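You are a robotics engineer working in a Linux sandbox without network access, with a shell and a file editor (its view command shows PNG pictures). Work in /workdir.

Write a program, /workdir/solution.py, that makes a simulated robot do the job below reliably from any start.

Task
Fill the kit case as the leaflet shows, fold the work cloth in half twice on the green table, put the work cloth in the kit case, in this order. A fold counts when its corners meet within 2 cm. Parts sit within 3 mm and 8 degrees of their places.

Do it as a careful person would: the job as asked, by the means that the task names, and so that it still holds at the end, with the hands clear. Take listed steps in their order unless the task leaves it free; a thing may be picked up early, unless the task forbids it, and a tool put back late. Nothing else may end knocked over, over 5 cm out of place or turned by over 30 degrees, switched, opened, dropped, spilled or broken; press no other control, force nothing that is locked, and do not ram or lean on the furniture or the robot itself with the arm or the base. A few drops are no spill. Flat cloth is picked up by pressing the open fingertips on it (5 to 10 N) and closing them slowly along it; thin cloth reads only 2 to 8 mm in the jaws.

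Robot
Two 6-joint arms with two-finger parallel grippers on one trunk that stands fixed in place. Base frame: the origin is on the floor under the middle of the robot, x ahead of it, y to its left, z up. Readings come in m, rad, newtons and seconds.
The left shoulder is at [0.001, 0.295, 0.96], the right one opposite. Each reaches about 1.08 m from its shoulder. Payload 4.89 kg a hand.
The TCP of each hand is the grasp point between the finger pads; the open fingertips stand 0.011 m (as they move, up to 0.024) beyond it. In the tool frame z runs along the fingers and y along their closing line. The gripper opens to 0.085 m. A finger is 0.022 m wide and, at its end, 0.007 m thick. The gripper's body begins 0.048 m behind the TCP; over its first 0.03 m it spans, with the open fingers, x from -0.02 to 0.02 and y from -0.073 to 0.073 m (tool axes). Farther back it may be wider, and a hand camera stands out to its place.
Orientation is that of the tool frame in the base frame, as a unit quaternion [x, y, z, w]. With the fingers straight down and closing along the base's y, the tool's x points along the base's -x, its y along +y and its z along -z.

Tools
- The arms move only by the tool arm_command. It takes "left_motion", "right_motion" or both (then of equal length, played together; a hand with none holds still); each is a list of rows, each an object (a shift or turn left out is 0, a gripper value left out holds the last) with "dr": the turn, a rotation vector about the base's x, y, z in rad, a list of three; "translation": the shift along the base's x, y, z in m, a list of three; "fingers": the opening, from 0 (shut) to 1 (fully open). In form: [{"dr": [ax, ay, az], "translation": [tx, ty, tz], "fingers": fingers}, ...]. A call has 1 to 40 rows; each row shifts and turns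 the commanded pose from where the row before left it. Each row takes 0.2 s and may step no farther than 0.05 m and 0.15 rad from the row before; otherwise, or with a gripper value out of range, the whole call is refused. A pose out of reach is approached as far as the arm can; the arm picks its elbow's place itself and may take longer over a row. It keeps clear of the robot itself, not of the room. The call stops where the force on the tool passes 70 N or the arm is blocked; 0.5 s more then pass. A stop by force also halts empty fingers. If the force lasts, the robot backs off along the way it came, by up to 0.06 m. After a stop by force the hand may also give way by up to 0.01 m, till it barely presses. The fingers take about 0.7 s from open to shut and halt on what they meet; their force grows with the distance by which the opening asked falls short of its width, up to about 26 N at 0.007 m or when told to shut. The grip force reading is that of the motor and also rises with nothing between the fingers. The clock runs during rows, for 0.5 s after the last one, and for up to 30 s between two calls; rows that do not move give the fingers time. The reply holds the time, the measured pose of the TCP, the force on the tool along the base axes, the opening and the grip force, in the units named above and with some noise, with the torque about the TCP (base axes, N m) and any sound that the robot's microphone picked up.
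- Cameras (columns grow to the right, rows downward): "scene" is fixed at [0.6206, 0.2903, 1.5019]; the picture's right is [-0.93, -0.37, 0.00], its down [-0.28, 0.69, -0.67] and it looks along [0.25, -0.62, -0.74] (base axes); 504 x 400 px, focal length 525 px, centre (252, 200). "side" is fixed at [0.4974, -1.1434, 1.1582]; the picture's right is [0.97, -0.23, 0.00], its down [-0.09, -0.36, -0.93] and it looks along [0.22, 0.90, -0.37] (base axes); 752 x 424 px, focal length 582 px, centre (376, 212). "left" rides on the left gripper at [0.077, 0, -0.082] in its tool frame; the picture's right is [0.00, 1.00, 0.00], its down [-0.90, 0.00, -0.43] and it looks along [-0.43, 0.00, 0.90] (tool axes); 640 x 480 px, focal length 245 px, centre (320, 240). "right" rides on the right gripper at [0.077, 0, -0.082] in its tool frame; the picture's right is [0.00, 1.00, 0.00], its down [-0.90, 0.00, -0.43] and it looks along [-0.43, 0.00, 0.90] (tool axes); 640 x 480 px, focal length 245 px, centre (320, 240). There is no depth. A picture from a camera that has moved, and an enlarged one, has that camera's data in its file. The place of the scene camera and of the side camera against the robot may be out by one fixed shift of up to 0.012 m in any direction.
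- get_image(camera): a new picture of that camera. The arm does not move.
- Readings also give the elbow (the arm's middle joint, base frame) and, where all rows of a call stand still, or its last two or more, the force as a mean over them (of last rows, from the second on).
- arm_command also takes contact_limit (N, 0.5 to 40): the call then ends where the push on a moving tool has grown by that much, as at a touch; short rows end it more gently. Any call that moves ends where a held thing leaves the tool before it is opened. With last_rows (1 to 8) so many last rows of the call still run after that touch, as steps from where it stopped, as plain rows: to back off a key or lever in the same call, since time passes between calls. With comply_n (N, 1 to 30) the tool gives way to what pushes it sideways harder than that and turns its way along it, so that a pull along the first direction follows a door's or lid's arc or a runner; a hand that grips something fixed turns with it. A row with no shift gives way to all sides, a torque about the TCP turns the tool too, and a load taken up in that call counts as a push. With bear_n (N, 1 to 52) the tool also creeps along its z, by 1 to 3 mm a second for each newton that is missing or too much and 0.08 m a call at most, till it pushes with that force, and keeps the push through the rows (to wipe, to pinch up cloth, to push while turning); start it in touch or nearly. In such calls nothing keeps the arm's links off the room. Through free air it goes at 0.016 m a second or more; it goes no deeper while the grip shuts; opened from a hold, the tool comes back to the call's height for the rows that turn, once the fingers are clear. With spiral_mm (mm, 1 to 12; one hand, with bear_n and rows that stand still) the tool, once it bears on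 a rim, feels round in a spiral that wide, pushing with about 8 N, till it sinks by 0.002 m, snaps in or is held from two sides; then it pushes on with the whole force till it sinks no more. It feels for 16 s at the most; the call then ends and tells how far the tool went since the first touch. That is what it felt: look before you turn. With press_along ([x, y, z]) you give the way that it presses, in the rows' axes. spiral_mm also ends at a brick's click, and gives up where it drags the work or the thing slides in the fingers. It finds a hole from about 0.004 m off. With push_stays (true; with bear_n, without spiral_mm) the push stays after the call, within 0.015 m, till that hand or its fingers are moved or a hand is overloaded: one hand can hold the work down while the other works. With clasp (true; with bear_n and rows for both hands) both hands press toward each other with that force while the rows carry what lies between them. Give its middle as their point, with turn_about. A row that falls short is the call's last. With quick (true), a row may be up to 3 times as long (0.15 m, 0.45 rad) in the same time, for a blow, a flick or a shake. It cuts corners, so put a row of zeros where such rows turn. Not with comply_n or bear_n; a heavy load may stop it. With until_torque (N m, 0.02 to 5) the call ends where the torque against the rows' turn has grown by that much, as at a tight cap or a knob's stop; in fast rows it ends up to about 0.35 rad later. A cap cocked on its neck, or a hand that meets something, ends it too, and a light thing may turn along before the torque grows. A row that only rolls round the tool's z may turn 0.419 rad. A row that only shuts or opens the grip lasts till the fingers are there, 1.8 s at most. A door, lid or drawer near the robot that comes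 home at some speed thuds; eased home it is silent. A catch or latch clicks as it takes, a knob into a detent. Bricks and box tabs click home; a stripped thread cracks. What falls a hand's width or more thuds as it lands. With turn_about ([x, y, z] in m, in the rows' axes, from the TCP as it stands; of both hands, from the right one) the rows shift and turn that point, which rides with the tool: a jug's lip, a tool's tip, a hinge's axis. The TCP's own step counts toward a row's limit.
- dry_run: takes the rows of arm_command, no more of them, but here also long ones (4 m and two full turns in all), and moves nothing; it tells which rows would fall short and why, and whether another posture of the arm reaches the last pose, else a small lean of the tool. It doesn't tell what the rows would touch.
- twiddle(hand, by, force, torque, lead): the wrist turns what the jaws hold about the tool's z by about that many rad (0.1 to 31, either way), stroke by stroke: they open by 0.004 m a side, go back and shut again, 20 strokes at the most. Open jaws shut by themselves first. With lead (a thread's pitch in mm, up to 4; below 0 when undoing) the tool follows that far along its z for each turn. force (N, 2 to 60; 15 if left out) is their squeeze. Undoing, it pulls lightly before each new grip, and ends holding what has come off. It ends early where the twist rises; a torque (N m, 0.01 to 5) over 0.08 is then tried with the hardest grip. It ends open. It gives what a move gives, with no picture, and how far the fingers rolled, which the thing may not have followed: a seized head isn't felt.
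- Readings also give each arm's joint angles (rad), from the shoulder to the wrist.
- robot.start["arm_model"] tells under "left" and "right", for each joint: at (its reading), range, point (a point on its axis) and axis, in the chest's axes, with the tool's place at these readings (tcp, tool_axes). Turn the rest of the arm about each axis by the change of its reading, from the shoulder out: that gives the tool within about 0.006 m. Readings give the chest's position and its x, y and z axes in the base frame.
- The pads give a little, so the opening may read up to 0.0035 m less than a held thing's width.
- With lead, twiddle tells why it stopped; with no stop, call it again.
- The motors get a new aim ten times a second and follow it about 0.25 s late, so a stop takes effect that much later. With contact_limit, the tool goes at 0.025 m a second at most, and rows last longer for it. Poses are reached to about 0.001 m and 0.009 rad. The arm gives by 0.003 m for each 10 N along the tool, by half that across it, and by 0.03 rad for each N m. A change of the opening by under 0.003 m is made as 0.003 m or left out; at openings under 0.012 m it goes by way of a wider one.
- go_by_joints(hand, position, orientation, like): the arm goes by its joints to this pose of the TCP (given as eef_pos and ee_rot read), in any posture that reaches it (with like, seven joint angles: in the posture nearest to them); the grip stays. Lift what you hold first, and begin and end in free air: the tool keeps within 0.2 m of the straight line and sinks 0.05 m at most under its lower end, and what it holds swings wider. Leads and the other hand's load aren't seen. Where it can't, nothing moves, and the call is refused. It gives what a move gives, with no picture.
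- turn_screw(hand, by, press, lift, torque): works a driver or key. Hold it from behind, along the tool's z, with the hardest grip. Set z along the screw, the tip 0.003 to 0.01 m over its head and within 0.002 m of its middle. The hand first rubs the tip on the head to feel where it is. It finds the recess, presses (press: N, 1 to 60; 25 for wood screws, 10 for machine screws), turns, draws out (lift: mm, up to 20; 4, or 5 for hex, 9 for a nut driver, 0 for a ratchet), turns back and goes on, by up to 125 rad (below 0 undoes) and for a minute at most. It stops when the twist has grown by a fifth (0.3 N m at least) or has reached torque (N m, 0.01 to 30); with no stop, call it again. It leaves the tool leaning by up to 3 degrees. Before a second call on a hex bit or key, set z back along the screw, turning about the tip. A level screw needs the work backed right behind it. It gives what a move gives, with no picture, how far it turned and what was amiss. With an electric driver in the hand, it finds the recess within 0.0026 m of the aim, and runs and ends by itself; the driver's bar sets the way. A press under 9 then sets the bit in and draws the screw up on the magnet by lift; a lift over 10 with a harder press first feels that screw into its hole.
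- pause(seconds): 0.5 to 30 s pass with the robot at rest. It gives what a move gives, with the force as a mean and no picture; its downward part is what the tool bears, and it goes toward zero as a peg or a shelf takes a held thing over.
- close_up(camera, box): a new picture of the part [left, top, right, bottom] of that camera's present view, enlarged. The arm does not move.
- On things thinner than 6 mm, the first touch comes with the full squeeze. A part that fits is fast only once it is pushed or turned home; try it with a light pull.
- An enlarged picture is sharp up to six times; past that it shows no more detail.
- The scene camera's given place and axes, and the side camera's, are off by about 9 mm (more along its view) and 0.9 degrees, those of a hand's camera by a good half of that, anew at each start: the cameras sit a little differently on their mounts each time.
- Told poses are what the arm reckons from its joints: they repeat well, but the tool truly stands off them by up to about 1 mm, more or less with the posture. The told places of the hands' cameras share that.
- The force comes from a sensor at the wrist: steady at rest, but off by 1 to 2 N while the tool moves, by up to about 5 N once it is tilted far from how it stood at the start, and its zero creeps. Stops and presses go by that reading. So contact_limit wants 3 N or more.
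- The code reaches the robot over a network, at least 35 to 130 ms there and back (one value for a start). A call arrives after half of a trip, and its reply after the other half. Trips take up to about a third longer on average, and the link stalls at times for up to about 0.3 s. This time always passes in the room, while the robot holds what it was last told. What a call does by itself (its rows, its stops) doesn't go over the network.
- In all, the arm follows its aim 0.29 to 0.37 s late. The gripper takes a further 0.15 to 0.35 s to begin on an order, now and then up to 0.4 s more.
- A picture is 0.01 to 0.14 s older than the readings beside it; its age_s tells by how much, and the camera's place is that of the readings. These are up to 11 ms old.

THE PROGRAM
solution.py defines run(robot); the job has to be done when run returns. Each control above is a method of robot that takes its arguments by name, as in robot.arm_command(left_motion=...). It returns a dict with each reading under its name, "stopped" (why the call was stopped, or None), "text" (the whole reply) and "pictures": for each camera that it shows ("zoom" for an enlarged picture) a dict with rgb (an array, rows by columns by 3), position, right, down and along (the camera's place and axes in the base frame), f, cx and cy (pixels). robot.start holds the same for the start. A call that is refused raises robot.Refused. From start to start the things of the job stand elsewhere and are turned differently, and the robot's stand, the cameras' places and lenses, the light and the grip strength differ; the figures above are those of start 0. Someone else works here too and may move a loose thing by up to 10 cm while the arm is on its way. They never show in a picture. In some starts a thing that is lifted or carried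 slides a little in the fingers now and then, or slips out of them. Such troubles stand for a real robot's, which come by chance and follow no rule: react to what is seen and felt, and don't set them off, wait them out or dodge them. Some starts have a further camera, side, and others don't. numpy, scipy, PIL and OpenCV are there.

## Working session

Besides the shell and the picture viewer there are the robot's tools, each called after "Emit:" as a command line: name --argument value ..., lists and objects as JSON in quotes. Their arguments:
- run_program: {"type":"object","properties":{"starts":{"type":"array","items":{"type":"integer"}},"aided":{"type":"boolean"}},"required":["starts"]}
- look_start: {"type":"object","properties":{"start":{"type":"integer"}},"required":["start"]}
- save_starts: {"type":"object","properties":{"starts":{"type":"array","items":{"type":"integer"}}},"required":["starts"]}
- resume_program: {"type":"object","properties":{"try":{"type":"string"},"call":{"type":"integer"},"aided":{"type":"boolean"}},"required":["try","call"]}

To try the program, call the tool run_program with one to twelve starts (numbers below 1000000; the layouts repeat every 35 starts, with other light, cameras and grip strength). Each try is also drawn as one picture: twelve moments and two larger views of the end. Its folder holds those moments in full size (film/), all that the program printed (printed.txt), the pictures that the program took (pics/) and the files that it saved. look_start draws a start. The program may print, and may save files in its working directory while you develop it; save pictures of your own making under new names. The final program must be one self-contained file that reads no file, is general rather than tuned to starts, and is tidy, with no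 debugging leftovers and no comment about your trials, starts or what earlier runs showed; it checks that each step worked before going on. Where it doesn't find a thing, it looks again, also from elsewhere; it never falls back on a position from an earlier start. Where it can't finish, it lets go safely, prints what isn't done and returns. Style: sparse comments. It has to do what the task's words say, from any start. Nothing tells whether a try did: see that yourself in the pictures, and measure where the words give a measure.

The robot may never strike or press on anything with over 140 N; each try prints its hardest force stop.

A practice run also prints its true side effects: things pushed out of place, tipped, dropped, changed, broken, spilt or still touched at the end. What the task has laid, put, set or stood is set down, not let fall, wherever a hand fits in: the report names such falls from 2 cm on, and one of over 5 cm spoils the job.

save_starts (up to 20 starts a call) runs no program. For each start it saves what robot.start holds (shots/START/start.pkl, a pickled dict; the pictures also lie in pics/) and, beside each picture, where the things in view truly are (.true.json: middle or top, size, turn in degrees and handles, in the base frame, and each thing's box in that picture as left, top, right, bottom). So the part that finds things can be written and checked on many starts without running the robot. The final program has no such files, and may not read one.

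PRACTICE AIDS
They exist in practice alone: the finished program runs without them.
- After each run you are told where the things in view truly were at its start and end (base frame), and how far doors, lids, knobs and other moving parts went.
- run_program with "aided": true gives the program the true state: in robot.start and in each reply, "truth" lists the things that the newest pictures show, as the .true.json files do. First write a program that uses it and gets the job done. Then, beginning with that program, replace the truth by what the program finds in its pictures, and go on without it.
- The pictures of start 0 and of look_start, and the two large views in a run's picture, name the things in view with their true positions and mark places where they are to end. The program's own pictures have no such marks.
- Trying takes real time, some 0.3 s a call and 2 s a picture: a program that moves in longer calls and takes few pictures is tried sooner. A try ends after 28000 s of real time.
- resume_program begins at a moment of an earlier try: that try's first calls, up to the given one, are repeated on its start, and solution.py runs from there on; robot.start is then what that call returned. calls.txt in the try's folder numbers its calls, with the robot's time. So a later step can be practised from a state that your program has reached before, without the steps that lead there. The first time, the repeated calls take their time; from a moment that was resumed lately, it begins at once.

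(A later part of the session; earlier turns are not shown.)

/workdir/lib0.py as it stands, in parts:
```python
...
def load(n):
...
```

View /workdir/v/m.png

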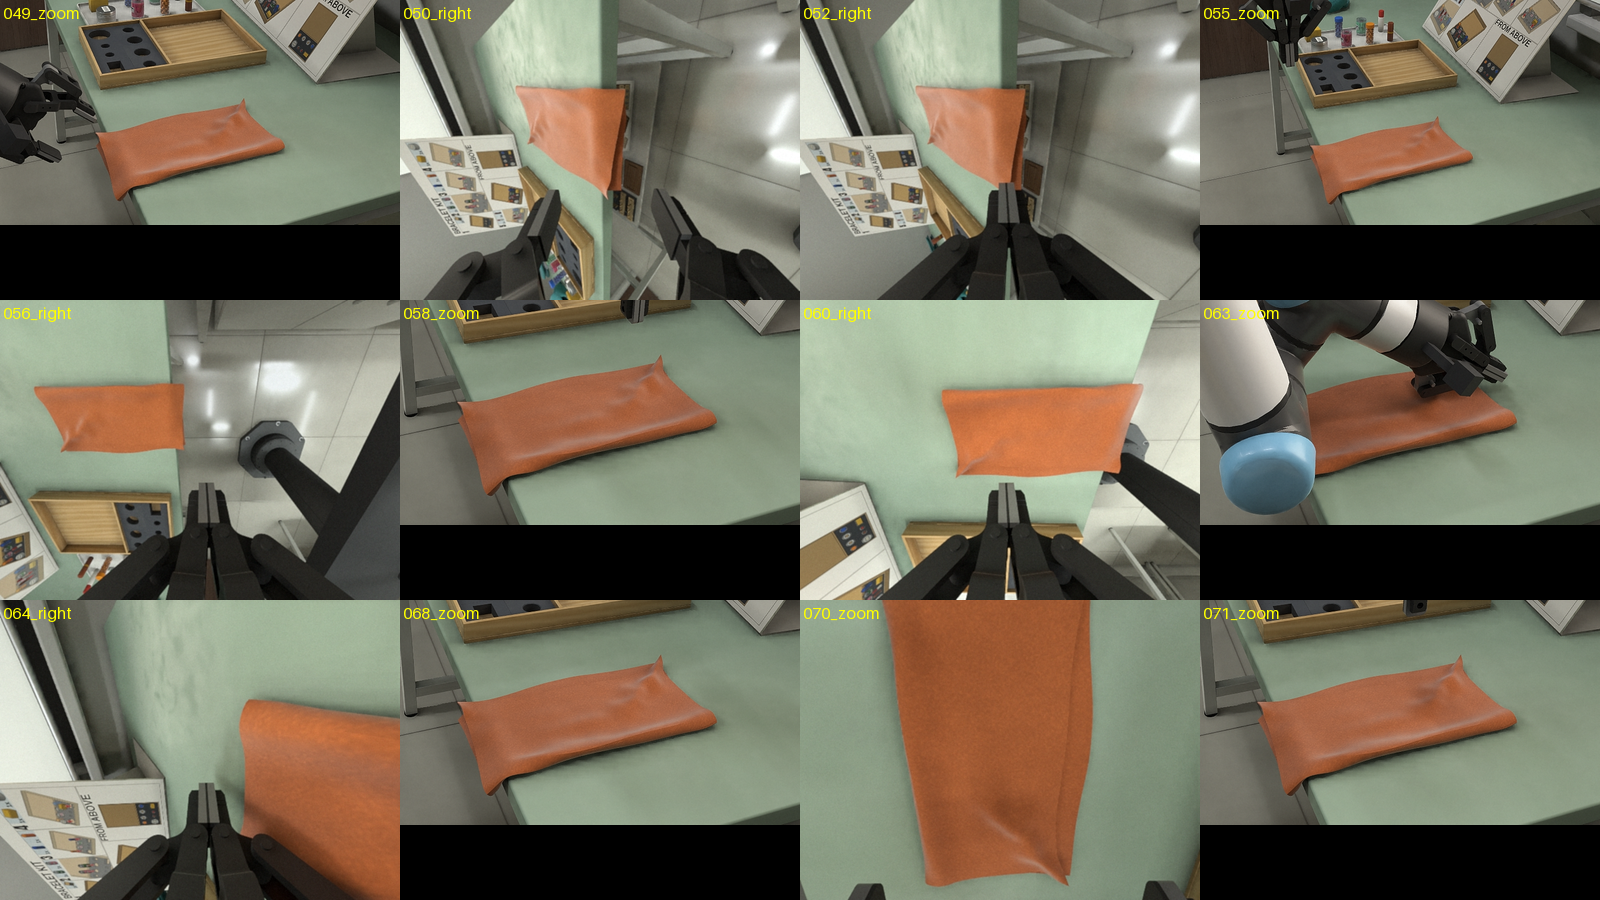

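```bash
cd /workdir && ls && cat base.py cl.py
```

```text
all.txt
base.py
cl.py
e1.py
e2.py
e3.py
e4.py
e5.py
e6.py
e7.py
ids.py
lib0.py
m2.py
mont.py
pics
rect.py
runs
shots
solution.py
start0
v
import numpy as np, pickle, time
from scipy.spatial.transform import Rotation as R
DOWN=R.from_quat([0,1,0,0])
def tool(yaw=0,tilt=0):
    return R.from_rotvec([0,0,yaw])*R.from_rotvec([0,-tilt,0])*DOWN
class Bot:
    def __init__(s,robot):
        s.r=robot; s.st=robot.start; s.log=[]
    def pose(s,hand='right'):
        return np.array(s.st[hand+'_eef_pos']),R.from_quat(s.st[hand+'_ee_rot'])
    def show(s,tag,hand='right'):
        st=s.st
        print(tag,'t',st['time_s'],st[hand+'_eef_pos'],st[hand+'_ee_rot'],'F',st[hand+'_contact_force'],'w',st[hand+'_width'],st[hand+'_finger_force'],st['stopped'] or '')
    def rows(s,rows,hand='right',tag='',**kw):
        for i in range(0,len(rows),40):
            s.st=s.r.arm_command(**{hand+'_motion':rows[i:i+40]},**kw)
            s.show(tag,hand)
            if s.st['stopped']: break
    def path(s,pts,hand='right',step=0.04,fingers=None,tag='',still=0,**kw):
        p,r=s.pose(hand); rows=[]
        for q,rot in pts:
            d=np.array(q)-p; dr=(rot*r.inv()).as_rotvec()
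            n=int(max(1,np.ceil(np.linalg.norm(d)/step),np.ceil(np.linalg.norm(dr)/0.13)))
            rows+=[{'translation':(d/n).tolist(),'dr':(dr/n).tolist()} for _ in range(n)]
            p,r=np.array(q),rot
        if fingers is not None: rows[0]['fingers']=fingers
        rows+=[{'translation':[0,0,0]}]*still
        s.rows(rows,hand,tag,**kw)
    def move(s,p,rot,**kw): s.path([(p,rot)],**kw)
    def pic(s,cam,box=None):
        r=s.r.get_image(camera=cam) if box is None else s.r.close_up(camera=cam,box=[int(b) for b in box])
        s.log.append(r); s.last=r
        return r['pictures'][cam if box is None else 'zoom']
    def look(s,cam,X,half):
        p=s.cams[cam] if cam in getattr(s,'cams',{}) else s.pic(cam)
        if cam in('side','scene'): s.__dict__.setdefault('cams',{})[cam]=p
        d=np.asarray(X)-p['position']; z=d@p['along']; u=p['cx']+p['f']*(d@p['right'])/z; v=p['cy']+p['f']*(d@p['down'])/z
        H,W=p['rgb'].shape[:2]; w=min(half*p['f']/z,W/2); h=w*H/W
        u=np.clip(u,w,W-w); v=np.clip(v,h,H-h)
        return s.pic(cam,[u-w,v-h,u+w,v+h])
def truth(r):
    t=r['truth']; t=t['things'] if isinstance(t,dict) else t
    return {x['name']+('_top' if 'top' in x else ''):x for x in t}
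def unit(v): v=np.asarray(v,float); return v/np.linalg.norm(v)
def wrap(a,p=np.pi): return (a+p/2)%p-p/2
class Cl(Bot):
    def __init__(s,robot):
        super().__init__(robot); s.n=IDS.get(tuple(robot.start['left_eef_pos']),-1)
        s.cams={k:robot.start['pictures'][k] for k in('side','scene') if k in robot.start['pictures']}
        s.C=np.array(truth(robot.start)['work cloth']['own_corners']); s.c0=s.C.mean(0); s.quiet=True
    def show(s,tag,hand='right'):
        if tag or (s.st['stopped'] and 'changed by as' not in s.st['stopped']): super().show(tag,hand)
    def see(s,tag='',cam='side',half=0.22):
        s.look(cam,s.c0,half); t=truth(s.last).get('work cloth')
        if t: s.C=np.array(t['own_corners']); print(tag,np.round((s.C-[s.c0[0],s.c0[1],0.741])*1000).astype(int).tolist(),t['top_z'],t['lies_open'])
        return s.C
    def rot(s,d,tilt=0):
        # closing along d
        yaw=wrap(np.arctan2(d[1],d[0])-np.pi/2)
        return tool(yaw,tilt)
    def tipmove(s,pts,**kw):
        s.path([(np.asarray(p)-r.apply([0,0,0.024]),r) for p,r in pts],**kw)
    def tip(s):
        p,r=s.pose(); return p+r.apply([0,0,0.024])
    def pinch(s,g,rot,w=0.03,shift=(0,0,0),force=7,n=8):
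        f=w/0.085
        s.tipmove([([g[0],g[1],0.80],rot),([g[0],g[1],0.756],rot)],fingers=f)
        s.tipmove([([g[0],g[1],0.73],rot)],contact_limit=3.5)
        s.rows([{'fingers':f}]*2+[{'fingers':float(x),'translation':(np.array(shift)/n).tolist()} for x in np.linspace(f,0,n+1)[1:]]+[{'fingers':0}]*3,bear_n=force,press_along=[0,0,-1])
        print('pinched',s.st['right_width'],np.round(s.tip(),4))
    def release(s,w=0.03,up=0.07,back=(0,0,0)):
        s.rows([{'fingers':float(x)} for x in np.linspace(0,w/0.085,4)[1:]])
        p,r=s.pose(); s.move(p+[0,0,up]+np.array(back),r)
def arc(a,b,h,n=14,side=(0,0,0)):
    a=np.asarray(a,float); b=np.asarray(b,float)
    return [a+(b-a)*(1-np.cos(t))/2+(np.array([0,0,h])+side)*np.sin(t) for t in np.linspace(0,np.pi,n+1)[1:]]
def lean(rot,u,a):
    # gripper body leans toward u by a
    return R.from_rotvec(np.cross([0,0,1],u)*a)*rot
def reach(hand,tip,rot):
    z=rot.apply([0,0,1]); W=np.asarray(tip)-0.266*z; sg=1 if hand=='left' else -1
    d=W-np.array([0.06,0.42*sg,0.96]); az=np.arctan2(d[1],d[0])+sg*np.arcsin(0.134/np.hypot(d[0],d[1]))
    n=np.array([-np.sin(az),np.cos(az),0]); a5=unit(np.cross(z,n))
    e=d-0.1*a5; return np.linalg.norm(e-n*(e@n))
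class Two(Cl):
    def tip(s,hand='right'):
        p,r=s.pose(hand); return p+r.apply([0,0,0.024])
    def both(s,pts,step=0.03,fl=None,fr=None,tag='',**kw):
        cur={h:s.pose(h) for h in('left','right')}; rows={'left':[],'right':[]}
        for L,Rr in pts:
            tg={h:(np.asarray(p)-r.apply([0,0,0.024]),r) for h,(p,r) in(('left',L),('right',Rr))}
            d={h:(tg[h][0]-cur[h][0],(tg[h][1]*cur[h][1].inv()).as_rotvec()) for h in tg}
            n=int(max(1,*[np.ceil(np.linalg.norm(d[h][0])/step) for h in d],*[np.ceil(np.linalg.norm(d[h][1])/0.13) for h in d]))
            for h in d: rows[h]+=[{'translation':(d[h][0]/n).tolist(),'dr':(d[h][1]/n).tolist()} for _ in range(n)]
            cur=tg
        if fl is not None: rows['left'][0]['fingers']=fl
        if fr is not None: rows['right'][0]['fingers']=fr
        for i in range(0,len(rows['left']),40):
            s.st=s.r.arm_command(left_motion=rows['left'][i:i+40],right_motion=rows['right'][i:i+40],**kw)
            if s.st['stopped']: print('STOP',s.st['stopped'])
        if tag: print(tag,np.round(s.tip('left'),3),np.round(s.tip(),3),s.st['left_width'],s.st['right_width'])
    def pinch(s,g,rot,w=0.03,shift=(0,0,0),force=7,n=8,hand='right'):
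        f=w/0.085; z=rot.apply([0,0,1]); x=rot.apply([1,0,0])
        low=0.011*abs(x[2]); g=np.array(g)-(x*np.sign(-x[2])*0.011*min(1,abs(x[2])*6))*[1,1,0]
        s.tipmove([([g[0],g[1],0.80],rot),([g[0],g[1],0.75+low],rot)],fingers=f,hand=hand)
        s.tipmove([([g[0],g[1],0.73],rot)],contact_limit=3.5,hand=hand)
        s.rows([{'fingers':f}]*2+[{'fingers':float(x),'translation':(np.array(shift)/n).tolist()} for x in np.linspace(f,0,n+1)[1:]]+[{'fingers':0}]*3,bear_n=force,press_along=[0,0,-1],hand=hand)
        print('pinched',hand,s.st[hand+'_width'],np.round(s.tip(hand),4))
    def drag(s,g,yaw,g2,yaw2):
        s.tipmove([([g[0],g[1],0.80],tool(yaw)),([g[0],g[1],0.74],tool(yaw))],fingers=1)
        s.tipmove([([g[0],g[1],0.72],tool(yaw))],contact_limit=3.5)
        d=(np.array(g2)-g)*[1,1,0]; n=int(np.ceil(max(np.linalg.norm(d)/0.012,abs(yaw2-yaw)/0.04)))
        s.rows([{'fingers':1}]*2+[{'translation':(d/n).tolist(),'dr':[0,0,(yaw2-yaw)/n]}]*n,bear_n=4)
        p,r=s.pose(); s.move(p+[0,0,0.06],r)
```

```bash
cd /workdir && cat e5.py e7.py lib0.py mont.py m2.py rect.py; ls runs
```

```text
def fold1(b,robot,T):
    edge=T['green table_top']['top'][0]-0.33
    k=T['kit case']; a=np.radians(k['yaw']+90); ky=min((R.from_rotvec([0,0,a]).apply([x,-0.1,0])+k['centre'])[1] for x in(-0.16,0))
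    C=b.C.copy(); N1=np.array([edge+0.025,ky-0.03,0.741])
    v=unit(C[1]-C[0]); u=np.array([-v[1],v[0],0]); yaw=np.arctan2(u[1],u[0])
    b.drag(C[0]+v*0.11+u*0.04,yaw,N1+[0.04,-0.11,0],0)
    C=b.see('dragged')
    v=unit(C[1]-C[0]); u=np.array([-v[1],v[0],0])
    gl=C[0]+unit(u+v)*0.028; gr=C[1]+unit(u-v)*0.028
    rl=tool(np.radians(-48),np.radians(42)); rr=tool(np.radians(45),0)
    b.both([((gl+[-0.03,0,0.12],rl),(gr+[0,0,0.12],rr))])
    b.pinch(gl,rl,0.028,hand='left'); b.pinch(gr,rr,0.028)
    L0,R0=b.tip('left'),b.tip(); ol=L0-gl; 
    L1=L0.copy(); R1=R0+[0,0.006,0]
    def go(pts,**kw):
        b.both([((np.array([x+ol[0],L1[1],z+0.741+ol[2]]),rl),(np.array([x,R1[1],z+0.741]),rr)) for x,z in pts],**kw)
        print('  F',b.st['left_contact_force'],b.st['right_contact_force'])
    x0=edge+0.025
    go([(x0+0.02,0.03)],tag='lift')
    go([(x0,0.10),(x0-0.03,0.2),(x0-0.06,0.26),(x0-0.07,0.26),(x0-0.07,0.22)],tag='hang'); b.see('hang',half=0.3)
    go([(x0-0.02,0.225),(x0+0.04,0.21),(x0+0.075,0.17),(x0+0.085,0.15)],step=0.015,tag='peak'); C=b.see('peak',half=0.3); b.pic('right')
    go([(x0+0.085,0.11)],step=0.015,tag='mid'); C=b.see('mid');  b.pic('right')
    v=unit((C[2]-C[3])*[1,1,0]); u=np.array([-v[1],v[0],0])
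    el=C[3]+unit(u+v)*0.03+ol; er=C[2]+unit(u-v)*0.03
    b.both([((el+u*d+[0,0,z],rl),(er+u*d+[0,0,z],rr)) for d,z in((0.05,0.07),(0.02,0.03),(0,0.008))],step=0.012,tag='down'); b.see('down')
    f=[{'fingers':x} for x in (0.1,0.2,0.3,0.35)]
    b.st=robot.arm_command(left_motion=f,right_motion=f)
    b.both([((el+[-0.02,0.02,0.05],rl),(er+[0,0,0.05],rr)),((el+[-0.08,0.08,0.15],rl),(er+[0,0,0.15],rr))])
    b.both([(([0.45,0.2,1.0],DOWN),([0.68,(el[1]+er[1])/2,0.9],DOWN))],fr=1); b.pic('right')
    b.c0=np.array([0.66,(el[1]+er[1])/2,0.741]); b.see('fold1')
def fold2(b,robot,kind):
    C=b.C.copy(); A=(C[0]+C[3])/2; B=(C[1]+C[2])/2; v=unit((B-A)*[1,1,0]); u=np.array([-v[1],v[0],0]); yaw=np.arctan2(v[1],v[0])
    if kind=='flip':
        g=A+v*0.02+u*0.055; rot=b.rot(u); r0=lean(rot,-v,np.radians(25)); r1=lean(rot,v,np.radians(60))
        b.pinch(g,r0,0.03); b.see('pinch'); p0=b.tip(); e=B-v*0.02+u*0.055; e[2]=0.757
        pts=[(p,lean(rot,v,np.radians(-25+85*min(1,1.3*(i+1)/14)))) for i,p in enumerate(arc(p0,e,0.085))]
        b.tipmove(pts[:7]); b.see('mid'); b.tipmove(pts[7:]); b.see('end'); b.release(back=v*0.04)
    else:
        g=B-v*0.02+u*0.055; rot=b.rot(u if kind=='lay' else v)
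        b.pinch(g,rot,0.03); b.see('pinch'); p0=b.tip()
        def go(pts,**kw): b.tipmove([(p0+v*d+[0,0,z],rot) for d,z in pts],**kw)
        go([(0,0.05),(-0.01,0.15),(-0.03,0.26),(-0.02,0.27),(-0.06,0.225),(-0.11,0.19),(-0.135,0.15),(-0.14,0.11)],step=0.02); C=b.see('mid')
        B=(C[0]+C[3])/2; e=B-v*0.02+u*0.055; e[2]=0.741
        b.tipmove([(e-v*d+[0,0,z],rot) for d,z in((0.06,0.075),(0.02,0.035),(0,0.014))],step=0.012); b.see('end'); b.release()
    b.move([0.68,b.c0[1],0.9],DOWN,fingers=1); b.pic('right'); b.see('fold2')
def run(robot):
    b=Two(robot); n=b.n; T=truth(robot.start)
    fold1(b,robot,T)
    fold2(b,robot,{0:'flip',7:'lay',4:'lay2'}[n])
class Res(Two):
    def __init__(s,robot):
        Bot.__init__(s,robot); s.cams={}; s.c0=np.array([0.68,-0.41,0.741]); s.n=-1; s.see('start')
def face(th,yaw=0): return R.from_rotvec([0,0,yaw])*R.from_rotvec([0,-np.radians(th),0])*tool(np.pi/2)
def run(robot):
    b=Res(robot); edge=0.57; Z=0.741
    C=b.C.copy(); A=(C[0]+C[3])/2; B=(C[1]+C[2])/2; v=unit((B-A)*[1,1,0]); u=np.array([-v[1],v[0],0]); yaw=np.arctan2(u[1],u[0])
    yc=-0.42
    b.drag((A+B)/2+u*0.075,yaw,np.array([edge+0.13-0.028,yc-0.01,Z]),-np.pi/2); b.move([0.6,yc,0.9],DOWN); C=b.see("drag",half=0.25)
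    B=(C[1]+C[2])/2; y=B[1]-0.055
    b.tipmove([([edge-0.06,y,0.86],face(20)),([edge-0.06,y,Z+0.01],face(60))],fingers=0.8,tag='pre')
    b.tipmove([([edge-0.003,y,Z+0.008],face(60))],step=0.015,tag='in'); b.see('in',half=0.3); b.pic('right')
    b.rows([{'fingers':x} for x in(0.6,0.4,0.25,0.1,0,0,0)],tag='shut'); b.pic('right')
    def go(pts,**kw): b.tipmove([([edge+x,y,Z+z],face(t)) for x,z,t in pts],**kw)
    go([(0.01,0.05,45),(0.0,0.15,15),(-0.04,0.22,0),(-0.07,0.22,0),(-0.06,0.20,0)],step=0.025,tag='hang'); b.see('hang',half=0.35); b.pic('right')
    go([(0.02,0.21,0),(0.10,0.19,0),(0.14,0.15,0),(0.155,0.11,0)],step=0.015,tag='peak'); C=b.see('peak'); b.pic('right')
    A=(C[0]+C[3])/2; y=A[1]-0.055; x0=A[0]-edge+0.022
    go([(x0+0.07,0.08,25),(x0+0.025,0.04,45),(x0,0.016,55)],step=0.012,tag='down'); b.see('down'); b.pic('right')
    b.rows([{'fingers':x} for x in(0.1,0.15,0.15,0.15)])
    go([(x0-0.04,0.035,55),(x0-0.05,0.15,10)],step=0.015); b.see('rel')
    b.move([0.68,y,0.9],DOWN,fingers=1); b.pic('right',[170,100,470,325]); b.see('fold2')
import pickle, json, glob, numpy as np
def load(n):
    s=pickle.load(open(f'/workdir/shots/{n}/start.pkl','rb'))
    th={}
    for f in glob.glob(f'/workdir/shots/{n}/pics/*.true.json'):
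        for t in json.load(open(f))['things']:
            k=t['name']+('_top' if 'top' in t else '')
            th[k]=t
    return s,th
import sys,glob
from PIL import Image,ImageDraw
def mont(files,out,cols=4,w=480):
    ims=[Image.open(f).convert('RGB') for f in files]
    h=int(w*0.75); rows=(len(ims)+cols-1)//cols
    W=Image.new('RGB',(cols*w,rows*h))
    for i,(f,im) in enumerate(zip(files,ims)):
        s=min(w/im.width,h/im.height); im=im.resize((int(im.width*s),int(im.height*s)),Image.LANCZOS)
        ImageDraw.Draw(im).text((3,3),f.split('/')[-1][:-4],fill='yellow',font_size=16)
        W.paste(im,((i%cols)*w,(i//cols)*h))
    W.save(out)
if __name__=='__main__':
    d=glob.glob(f'runs/{sys.argv[1]}*')[0]
    fs=[f for f in sorted(glob.glob(d+'/pics/*.png')) if '/000_' not in f]
    a=sys.argv[2] if len(sys.argv)>2 else ':'
    fs=eval(f'fs[{a}]') if ':' in a else [fs[int(i)] for i in a.split(',')]
    mont(fs,'v/m.png',int(sys.argv[3]) if len(sys.argv)>3 else 4,int(sys.argv[4]) if len(sys.argv)>4 else 400)
    print(len(fs))
from mont import *
import os
r=sys.argv[1]; ns=sys.argv[2].split(','); idx=[int(i) for i in sys.argv[3].split(',')]
fs=[]
for n in ns:
    f=[f for f in sorted(glob.glob(f'runs/{r}_start{n}/pics/*.png')) if '/000_' not in f]
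    fs+=[f[min(i,len(f)-1)] for i in idx]
mont(fs,'v/m.png',int(sys.argv[5]) if len(sys.argv)>5 else len(idx),int(sys.argv[4]) if len(sys.argv)>4 else 320)
from lib0 import *
import cv2
from PIL import Image
def proj(p,X):
    d=np.asarray(X)-p['position']; z=d@p['along']
    return np.stack([p['cx']+p['f']*(d@p['right'])/z,p['cy']+p['f']*(d@p['down'])/z],-1)
tiles=[]
for n in range(35):
    s,th=load(n)
    tx,ty=th['green table_top']['top'][:2]
    best=None
    for c in ('scene','side'):
        p=s['pictures'][c]
        u,v=np.meshgrid(np.linspace(0.25,-0.25,400),np.linspace(0.33,0,264))
        a=np.radians(57)
        X=np.stack([tx+0.1+v*np.cos(a),ty-0.035+u,0.74+v*np.sin(a)],-1)
        uv=proj(p,X).astype(np.float32)
        im=cv2.remap(p['rgb'],uv[...,0],uv[...,1],cv2.INTER_CUBIC)
        sc=cv2.contourArea(uv[[0,0,-1,-1],[0,-1,-1,0]])*(im.sum(-1)>0).mean()**2
        if best is None or sc>best[0]: best=(sc,im)
    im=best[1].copy(); cv2.putText(im,str(n),(5,25),0,0.8,(255,0,0),2); tiles.append(im)
Image.fromarray(np.vstack([np.hstack(tiles[i*5:i*5+5]) for i in range(7)])).save('v/leafs.png')
003_start0
004_start3
005_start10
005_start12
005_start22
005_start3
006_start24
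006_start4
006_start6
006_start7
007_start0
007_start7
008_start0
008_start4
008_start7
009_start4
010_start4
011_start4
```

View /workdir/start0/pics/000_side.png

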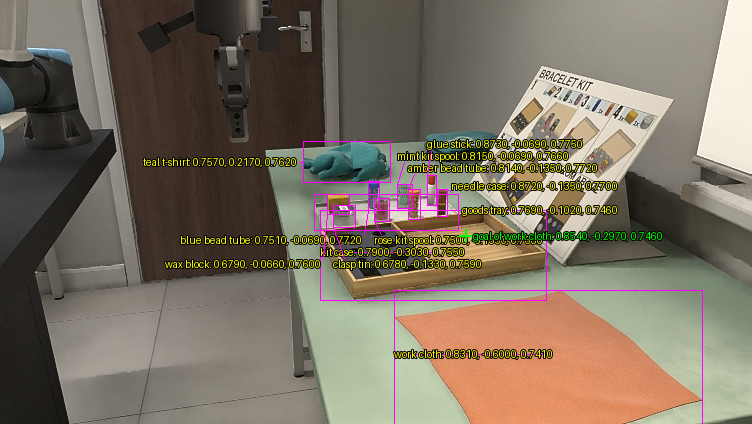

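View /workdir/runs/003_start0/pics/012_zoom.png

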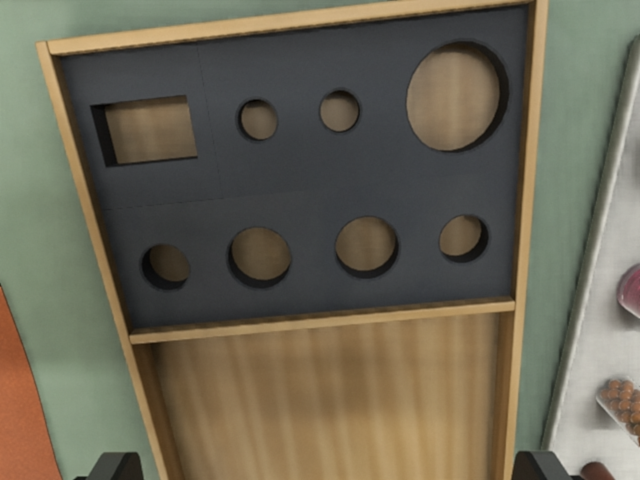

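```bash
cd /workdir && python3 m2.py 008 0,4,7 0,1,2,3,4,5,6,7,8,9,10,11,12,13,14 300 5; cat runs/008_start4/printed.txt; python3 -c "
from lib0 import *
s,t=load(0)
for k,v in t.items(): print(k,v)
"
```

```text
dragged [[-176, 178, 0], [-180, -82, 0], [83, -90, 0], [87, 172, 0]] 0.744 1.0
pinched left 0.002 [ 0.6207 -0.2991  0.749 ]
pinched right 0.0015 [ 0.6129 -0.5125  0.7417]
lift [ 0.62  -0.299  0.779] [ 0.614 -0.507  0.768] 0.002 0.0015
  F [0.1, -0.6, 0.7] [0.3, 1.0, -0.6]
hang [ 0.53  -0.301  0.969] [ 0.525 -0.507  0.961] 0.002 0.0015
  F [-1.7, 0.0, 0.5] [0.7, 0.7, 0.6]
hang [[-263, 174, 237], [-264, -73, 225], [-282, -58, -15], [-207, 188, 3]] 0.978 0.16
peak [ 0.685 -0.3    0.9  ] [ 0.681 -0.506  0.891] 0.002 0.0015
  F [-0.6, -0.9, 0.6] [0.4, 0.5, 0.7]
peak [[-108, 176, 167], [-109, -72, 155], [-211, -54, 0], [-168, 202, 0]] 0.908 0.5
mid [ 0.685 -0.3    0.86 ] [ 0.679 -0.507  0.851] 0.002 0.0015
  F [-0.5, -0.1, 1.1] [0.0, 1.1, 0.2]
mid [[-108, 174, 127], [-110, -73, 115], [-210, -54, 0], [-168, 202, 0]] 0.868 0.54
down [ 0.626 -0.28   0.757] [ 0.586 -0.488  0.749] 0.002 0.0015
down [[-167, 194, 25], [-204, -52, 13], [-211, -54, 0], [-168, 202, 0]] 0.766 0.51
fold1 [[-55, 134, 14], [-98, -112, 7], [-99, -121, 0], [-56, 135, 0]] 0.755 0.53
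pinched right 0.0024 [ 0.6196 -0.4906  0.7423]
pinch [[-60, 129, 11], [-89, -125, 6], [-91, -126, 0], [-58, 131, 0]] 0.762 0.5
mid [[-59, -20, 5], [-65, 10, 107], [20, -32, 16], [-27, -46, 0]] 0.862 0.25
end [[-60, -19, 5], [-35, -39, 14], [20, -33, 9], [-24, -50, 0]] 0.78 0.24
fold2 [[-60, -19, 5], [-38, -30, 10], [19, -32, 11], [-24, -51, 0]] 0.78 0.26
kit case {'name': 'kit case', 'centre': [0.79, -0.303, 0.755], 'size': [0.2, 0.32, 0.03], 'yaw': -85.0, 'tilt': 0, 'foot_top_z': [0.74, 0.77], 'box': [63, 212, 226, 355]}
amber bead tube {'name': 'amber bead tube', 'centre': [0.814, -0.135, 0.772], 'size': [0.022, 0.022, 0.056], 'yaw': -90.0, 'tilt': 0, 'foot_top_z': [0.744, 0.8], 'box': [227, 295, 245, 320]}
rose kit spool {'name': 'rose kit spool', 'centre': [0.75, -0.135, 0.766], 'size': [0.029, 0.029, 0.044], 'yaw': -90.0, 'tilt': 0, 'foot_top_z': [0.744, 0.788], 'box': [221, 267, 243, 290]}
mint kit spool {'name': 'mint kit spool', 'centre': [0.815, -0.069, 0.766], 'size': [0.029, 0.029, 0.044], 'yaw': -90.0, 'tilt': 0, 'foot_top_z': [0.744, 0.788], 'box': [260, 294, 278, 318]}
blue bead tube {'name': 'blue bead tube', 'centre': [0.751, -0.069, 0.772], 'size': [0.022, 0.022, 0.056], 'yaw': -90.0, 'tilt': 0, 'foot_top_z': [0.744, 0.8], 'box': [257, 270, 274, 294]}
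clasp tin {'name': 'clasp tin', 'centre': [0.678, -0.133, 0.759], 'size': [0.042, 0.042, 0.03], 'yaw': -90.0, 'tilt': 0, 'foot_top_z': [0.744, 0.774], 'box': [214, 231, 242, 258]}
needle case {'name': 'needle case', 'centre': [0.872, -0.135, 0.77], 'size': [0.016, 0.016, 0.052], 'yaw': -90.0, 'tilt': 0, 'foot_top_z': [0.744, 0.796], 'box': [233, 316, 248, 339]}
glue stick {'name': 'glue stick', 'centre': [0.873, -0.069, 0.775], 'size': [0.016, 0.016, 0.062], 'yaw': -90.0, 'tilt': 0, 'foot_top_z': [0.744, 0.806], 'box': [265, 316, 277, 343]}
wax block {'name': 'wax block', 'centre': [0.679, -0.066, 0.76], 'size': [0.04, 0.024, 0.032], 'yaw': 0.0, 'tilt': 0, 'foot_top_z': [0.744, 0.776], 'box': [255, 231, 273, 258]}
work cloth {'name': 'work cloth', 'centre': [0.831, -0.6, 0.741], 'corners': [[0.706, -0.736, 0.741], [0.968, -0.719, 0.741], [0.947, -0.46, 0.741], [0.685, -0.477, 0.741]], 'top_z': 0.744, 'own_corners': [[0.685, -0.477, 0.741], [0.706, -0.736, 0.741], [0.968, -0.719, 0.741], [0.947, -0.46, 0.741]], 'lies_open': 1.0, 'box': [0, 244, 115, 348]}
green table_top {'name': 'green table', 'top': [0.9, -0.145, 0.74], 'size': [1.2, 0.66], 'yaw': -90.0}
kit case_top {'name': 'kit case', 'top': [0.854, -0.297, 0.746], 'size': [0.186, 0.178], 'yaw': -85.0}
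teal t-shirt {'name': 'teal t-shirt', 'centre': [0.757, 0.217, 0.762], 'corners': [[0.675, 0.14, 0.742], [0.837, 0.158, 0.75], [0.764, 0.332, 0.76], [0.652, 0.289, 0.755]], 'top_z': 0.81, 'own_corners': [[0.706, 0.21, 0.745], [0.725, 0.219, 0.742], [0.795, 0.16, 0.741], [0.673, 0.295, 0.741]], 'lies_open': 0.23, 'neck': [0.805, 0.261, 0.742], 'box': [357, 225, 471, 320]}
goods tray {'name': 'goods tray', 'centre': [0.769, -0.102, 0.746], 'size': [0.135, 0.27, 0.012], 'yaw': -90.0, 'tilt': 0, 'foot_top_z': [0.74, 0.752], 'box': [207, 218, 290, 331]}
```

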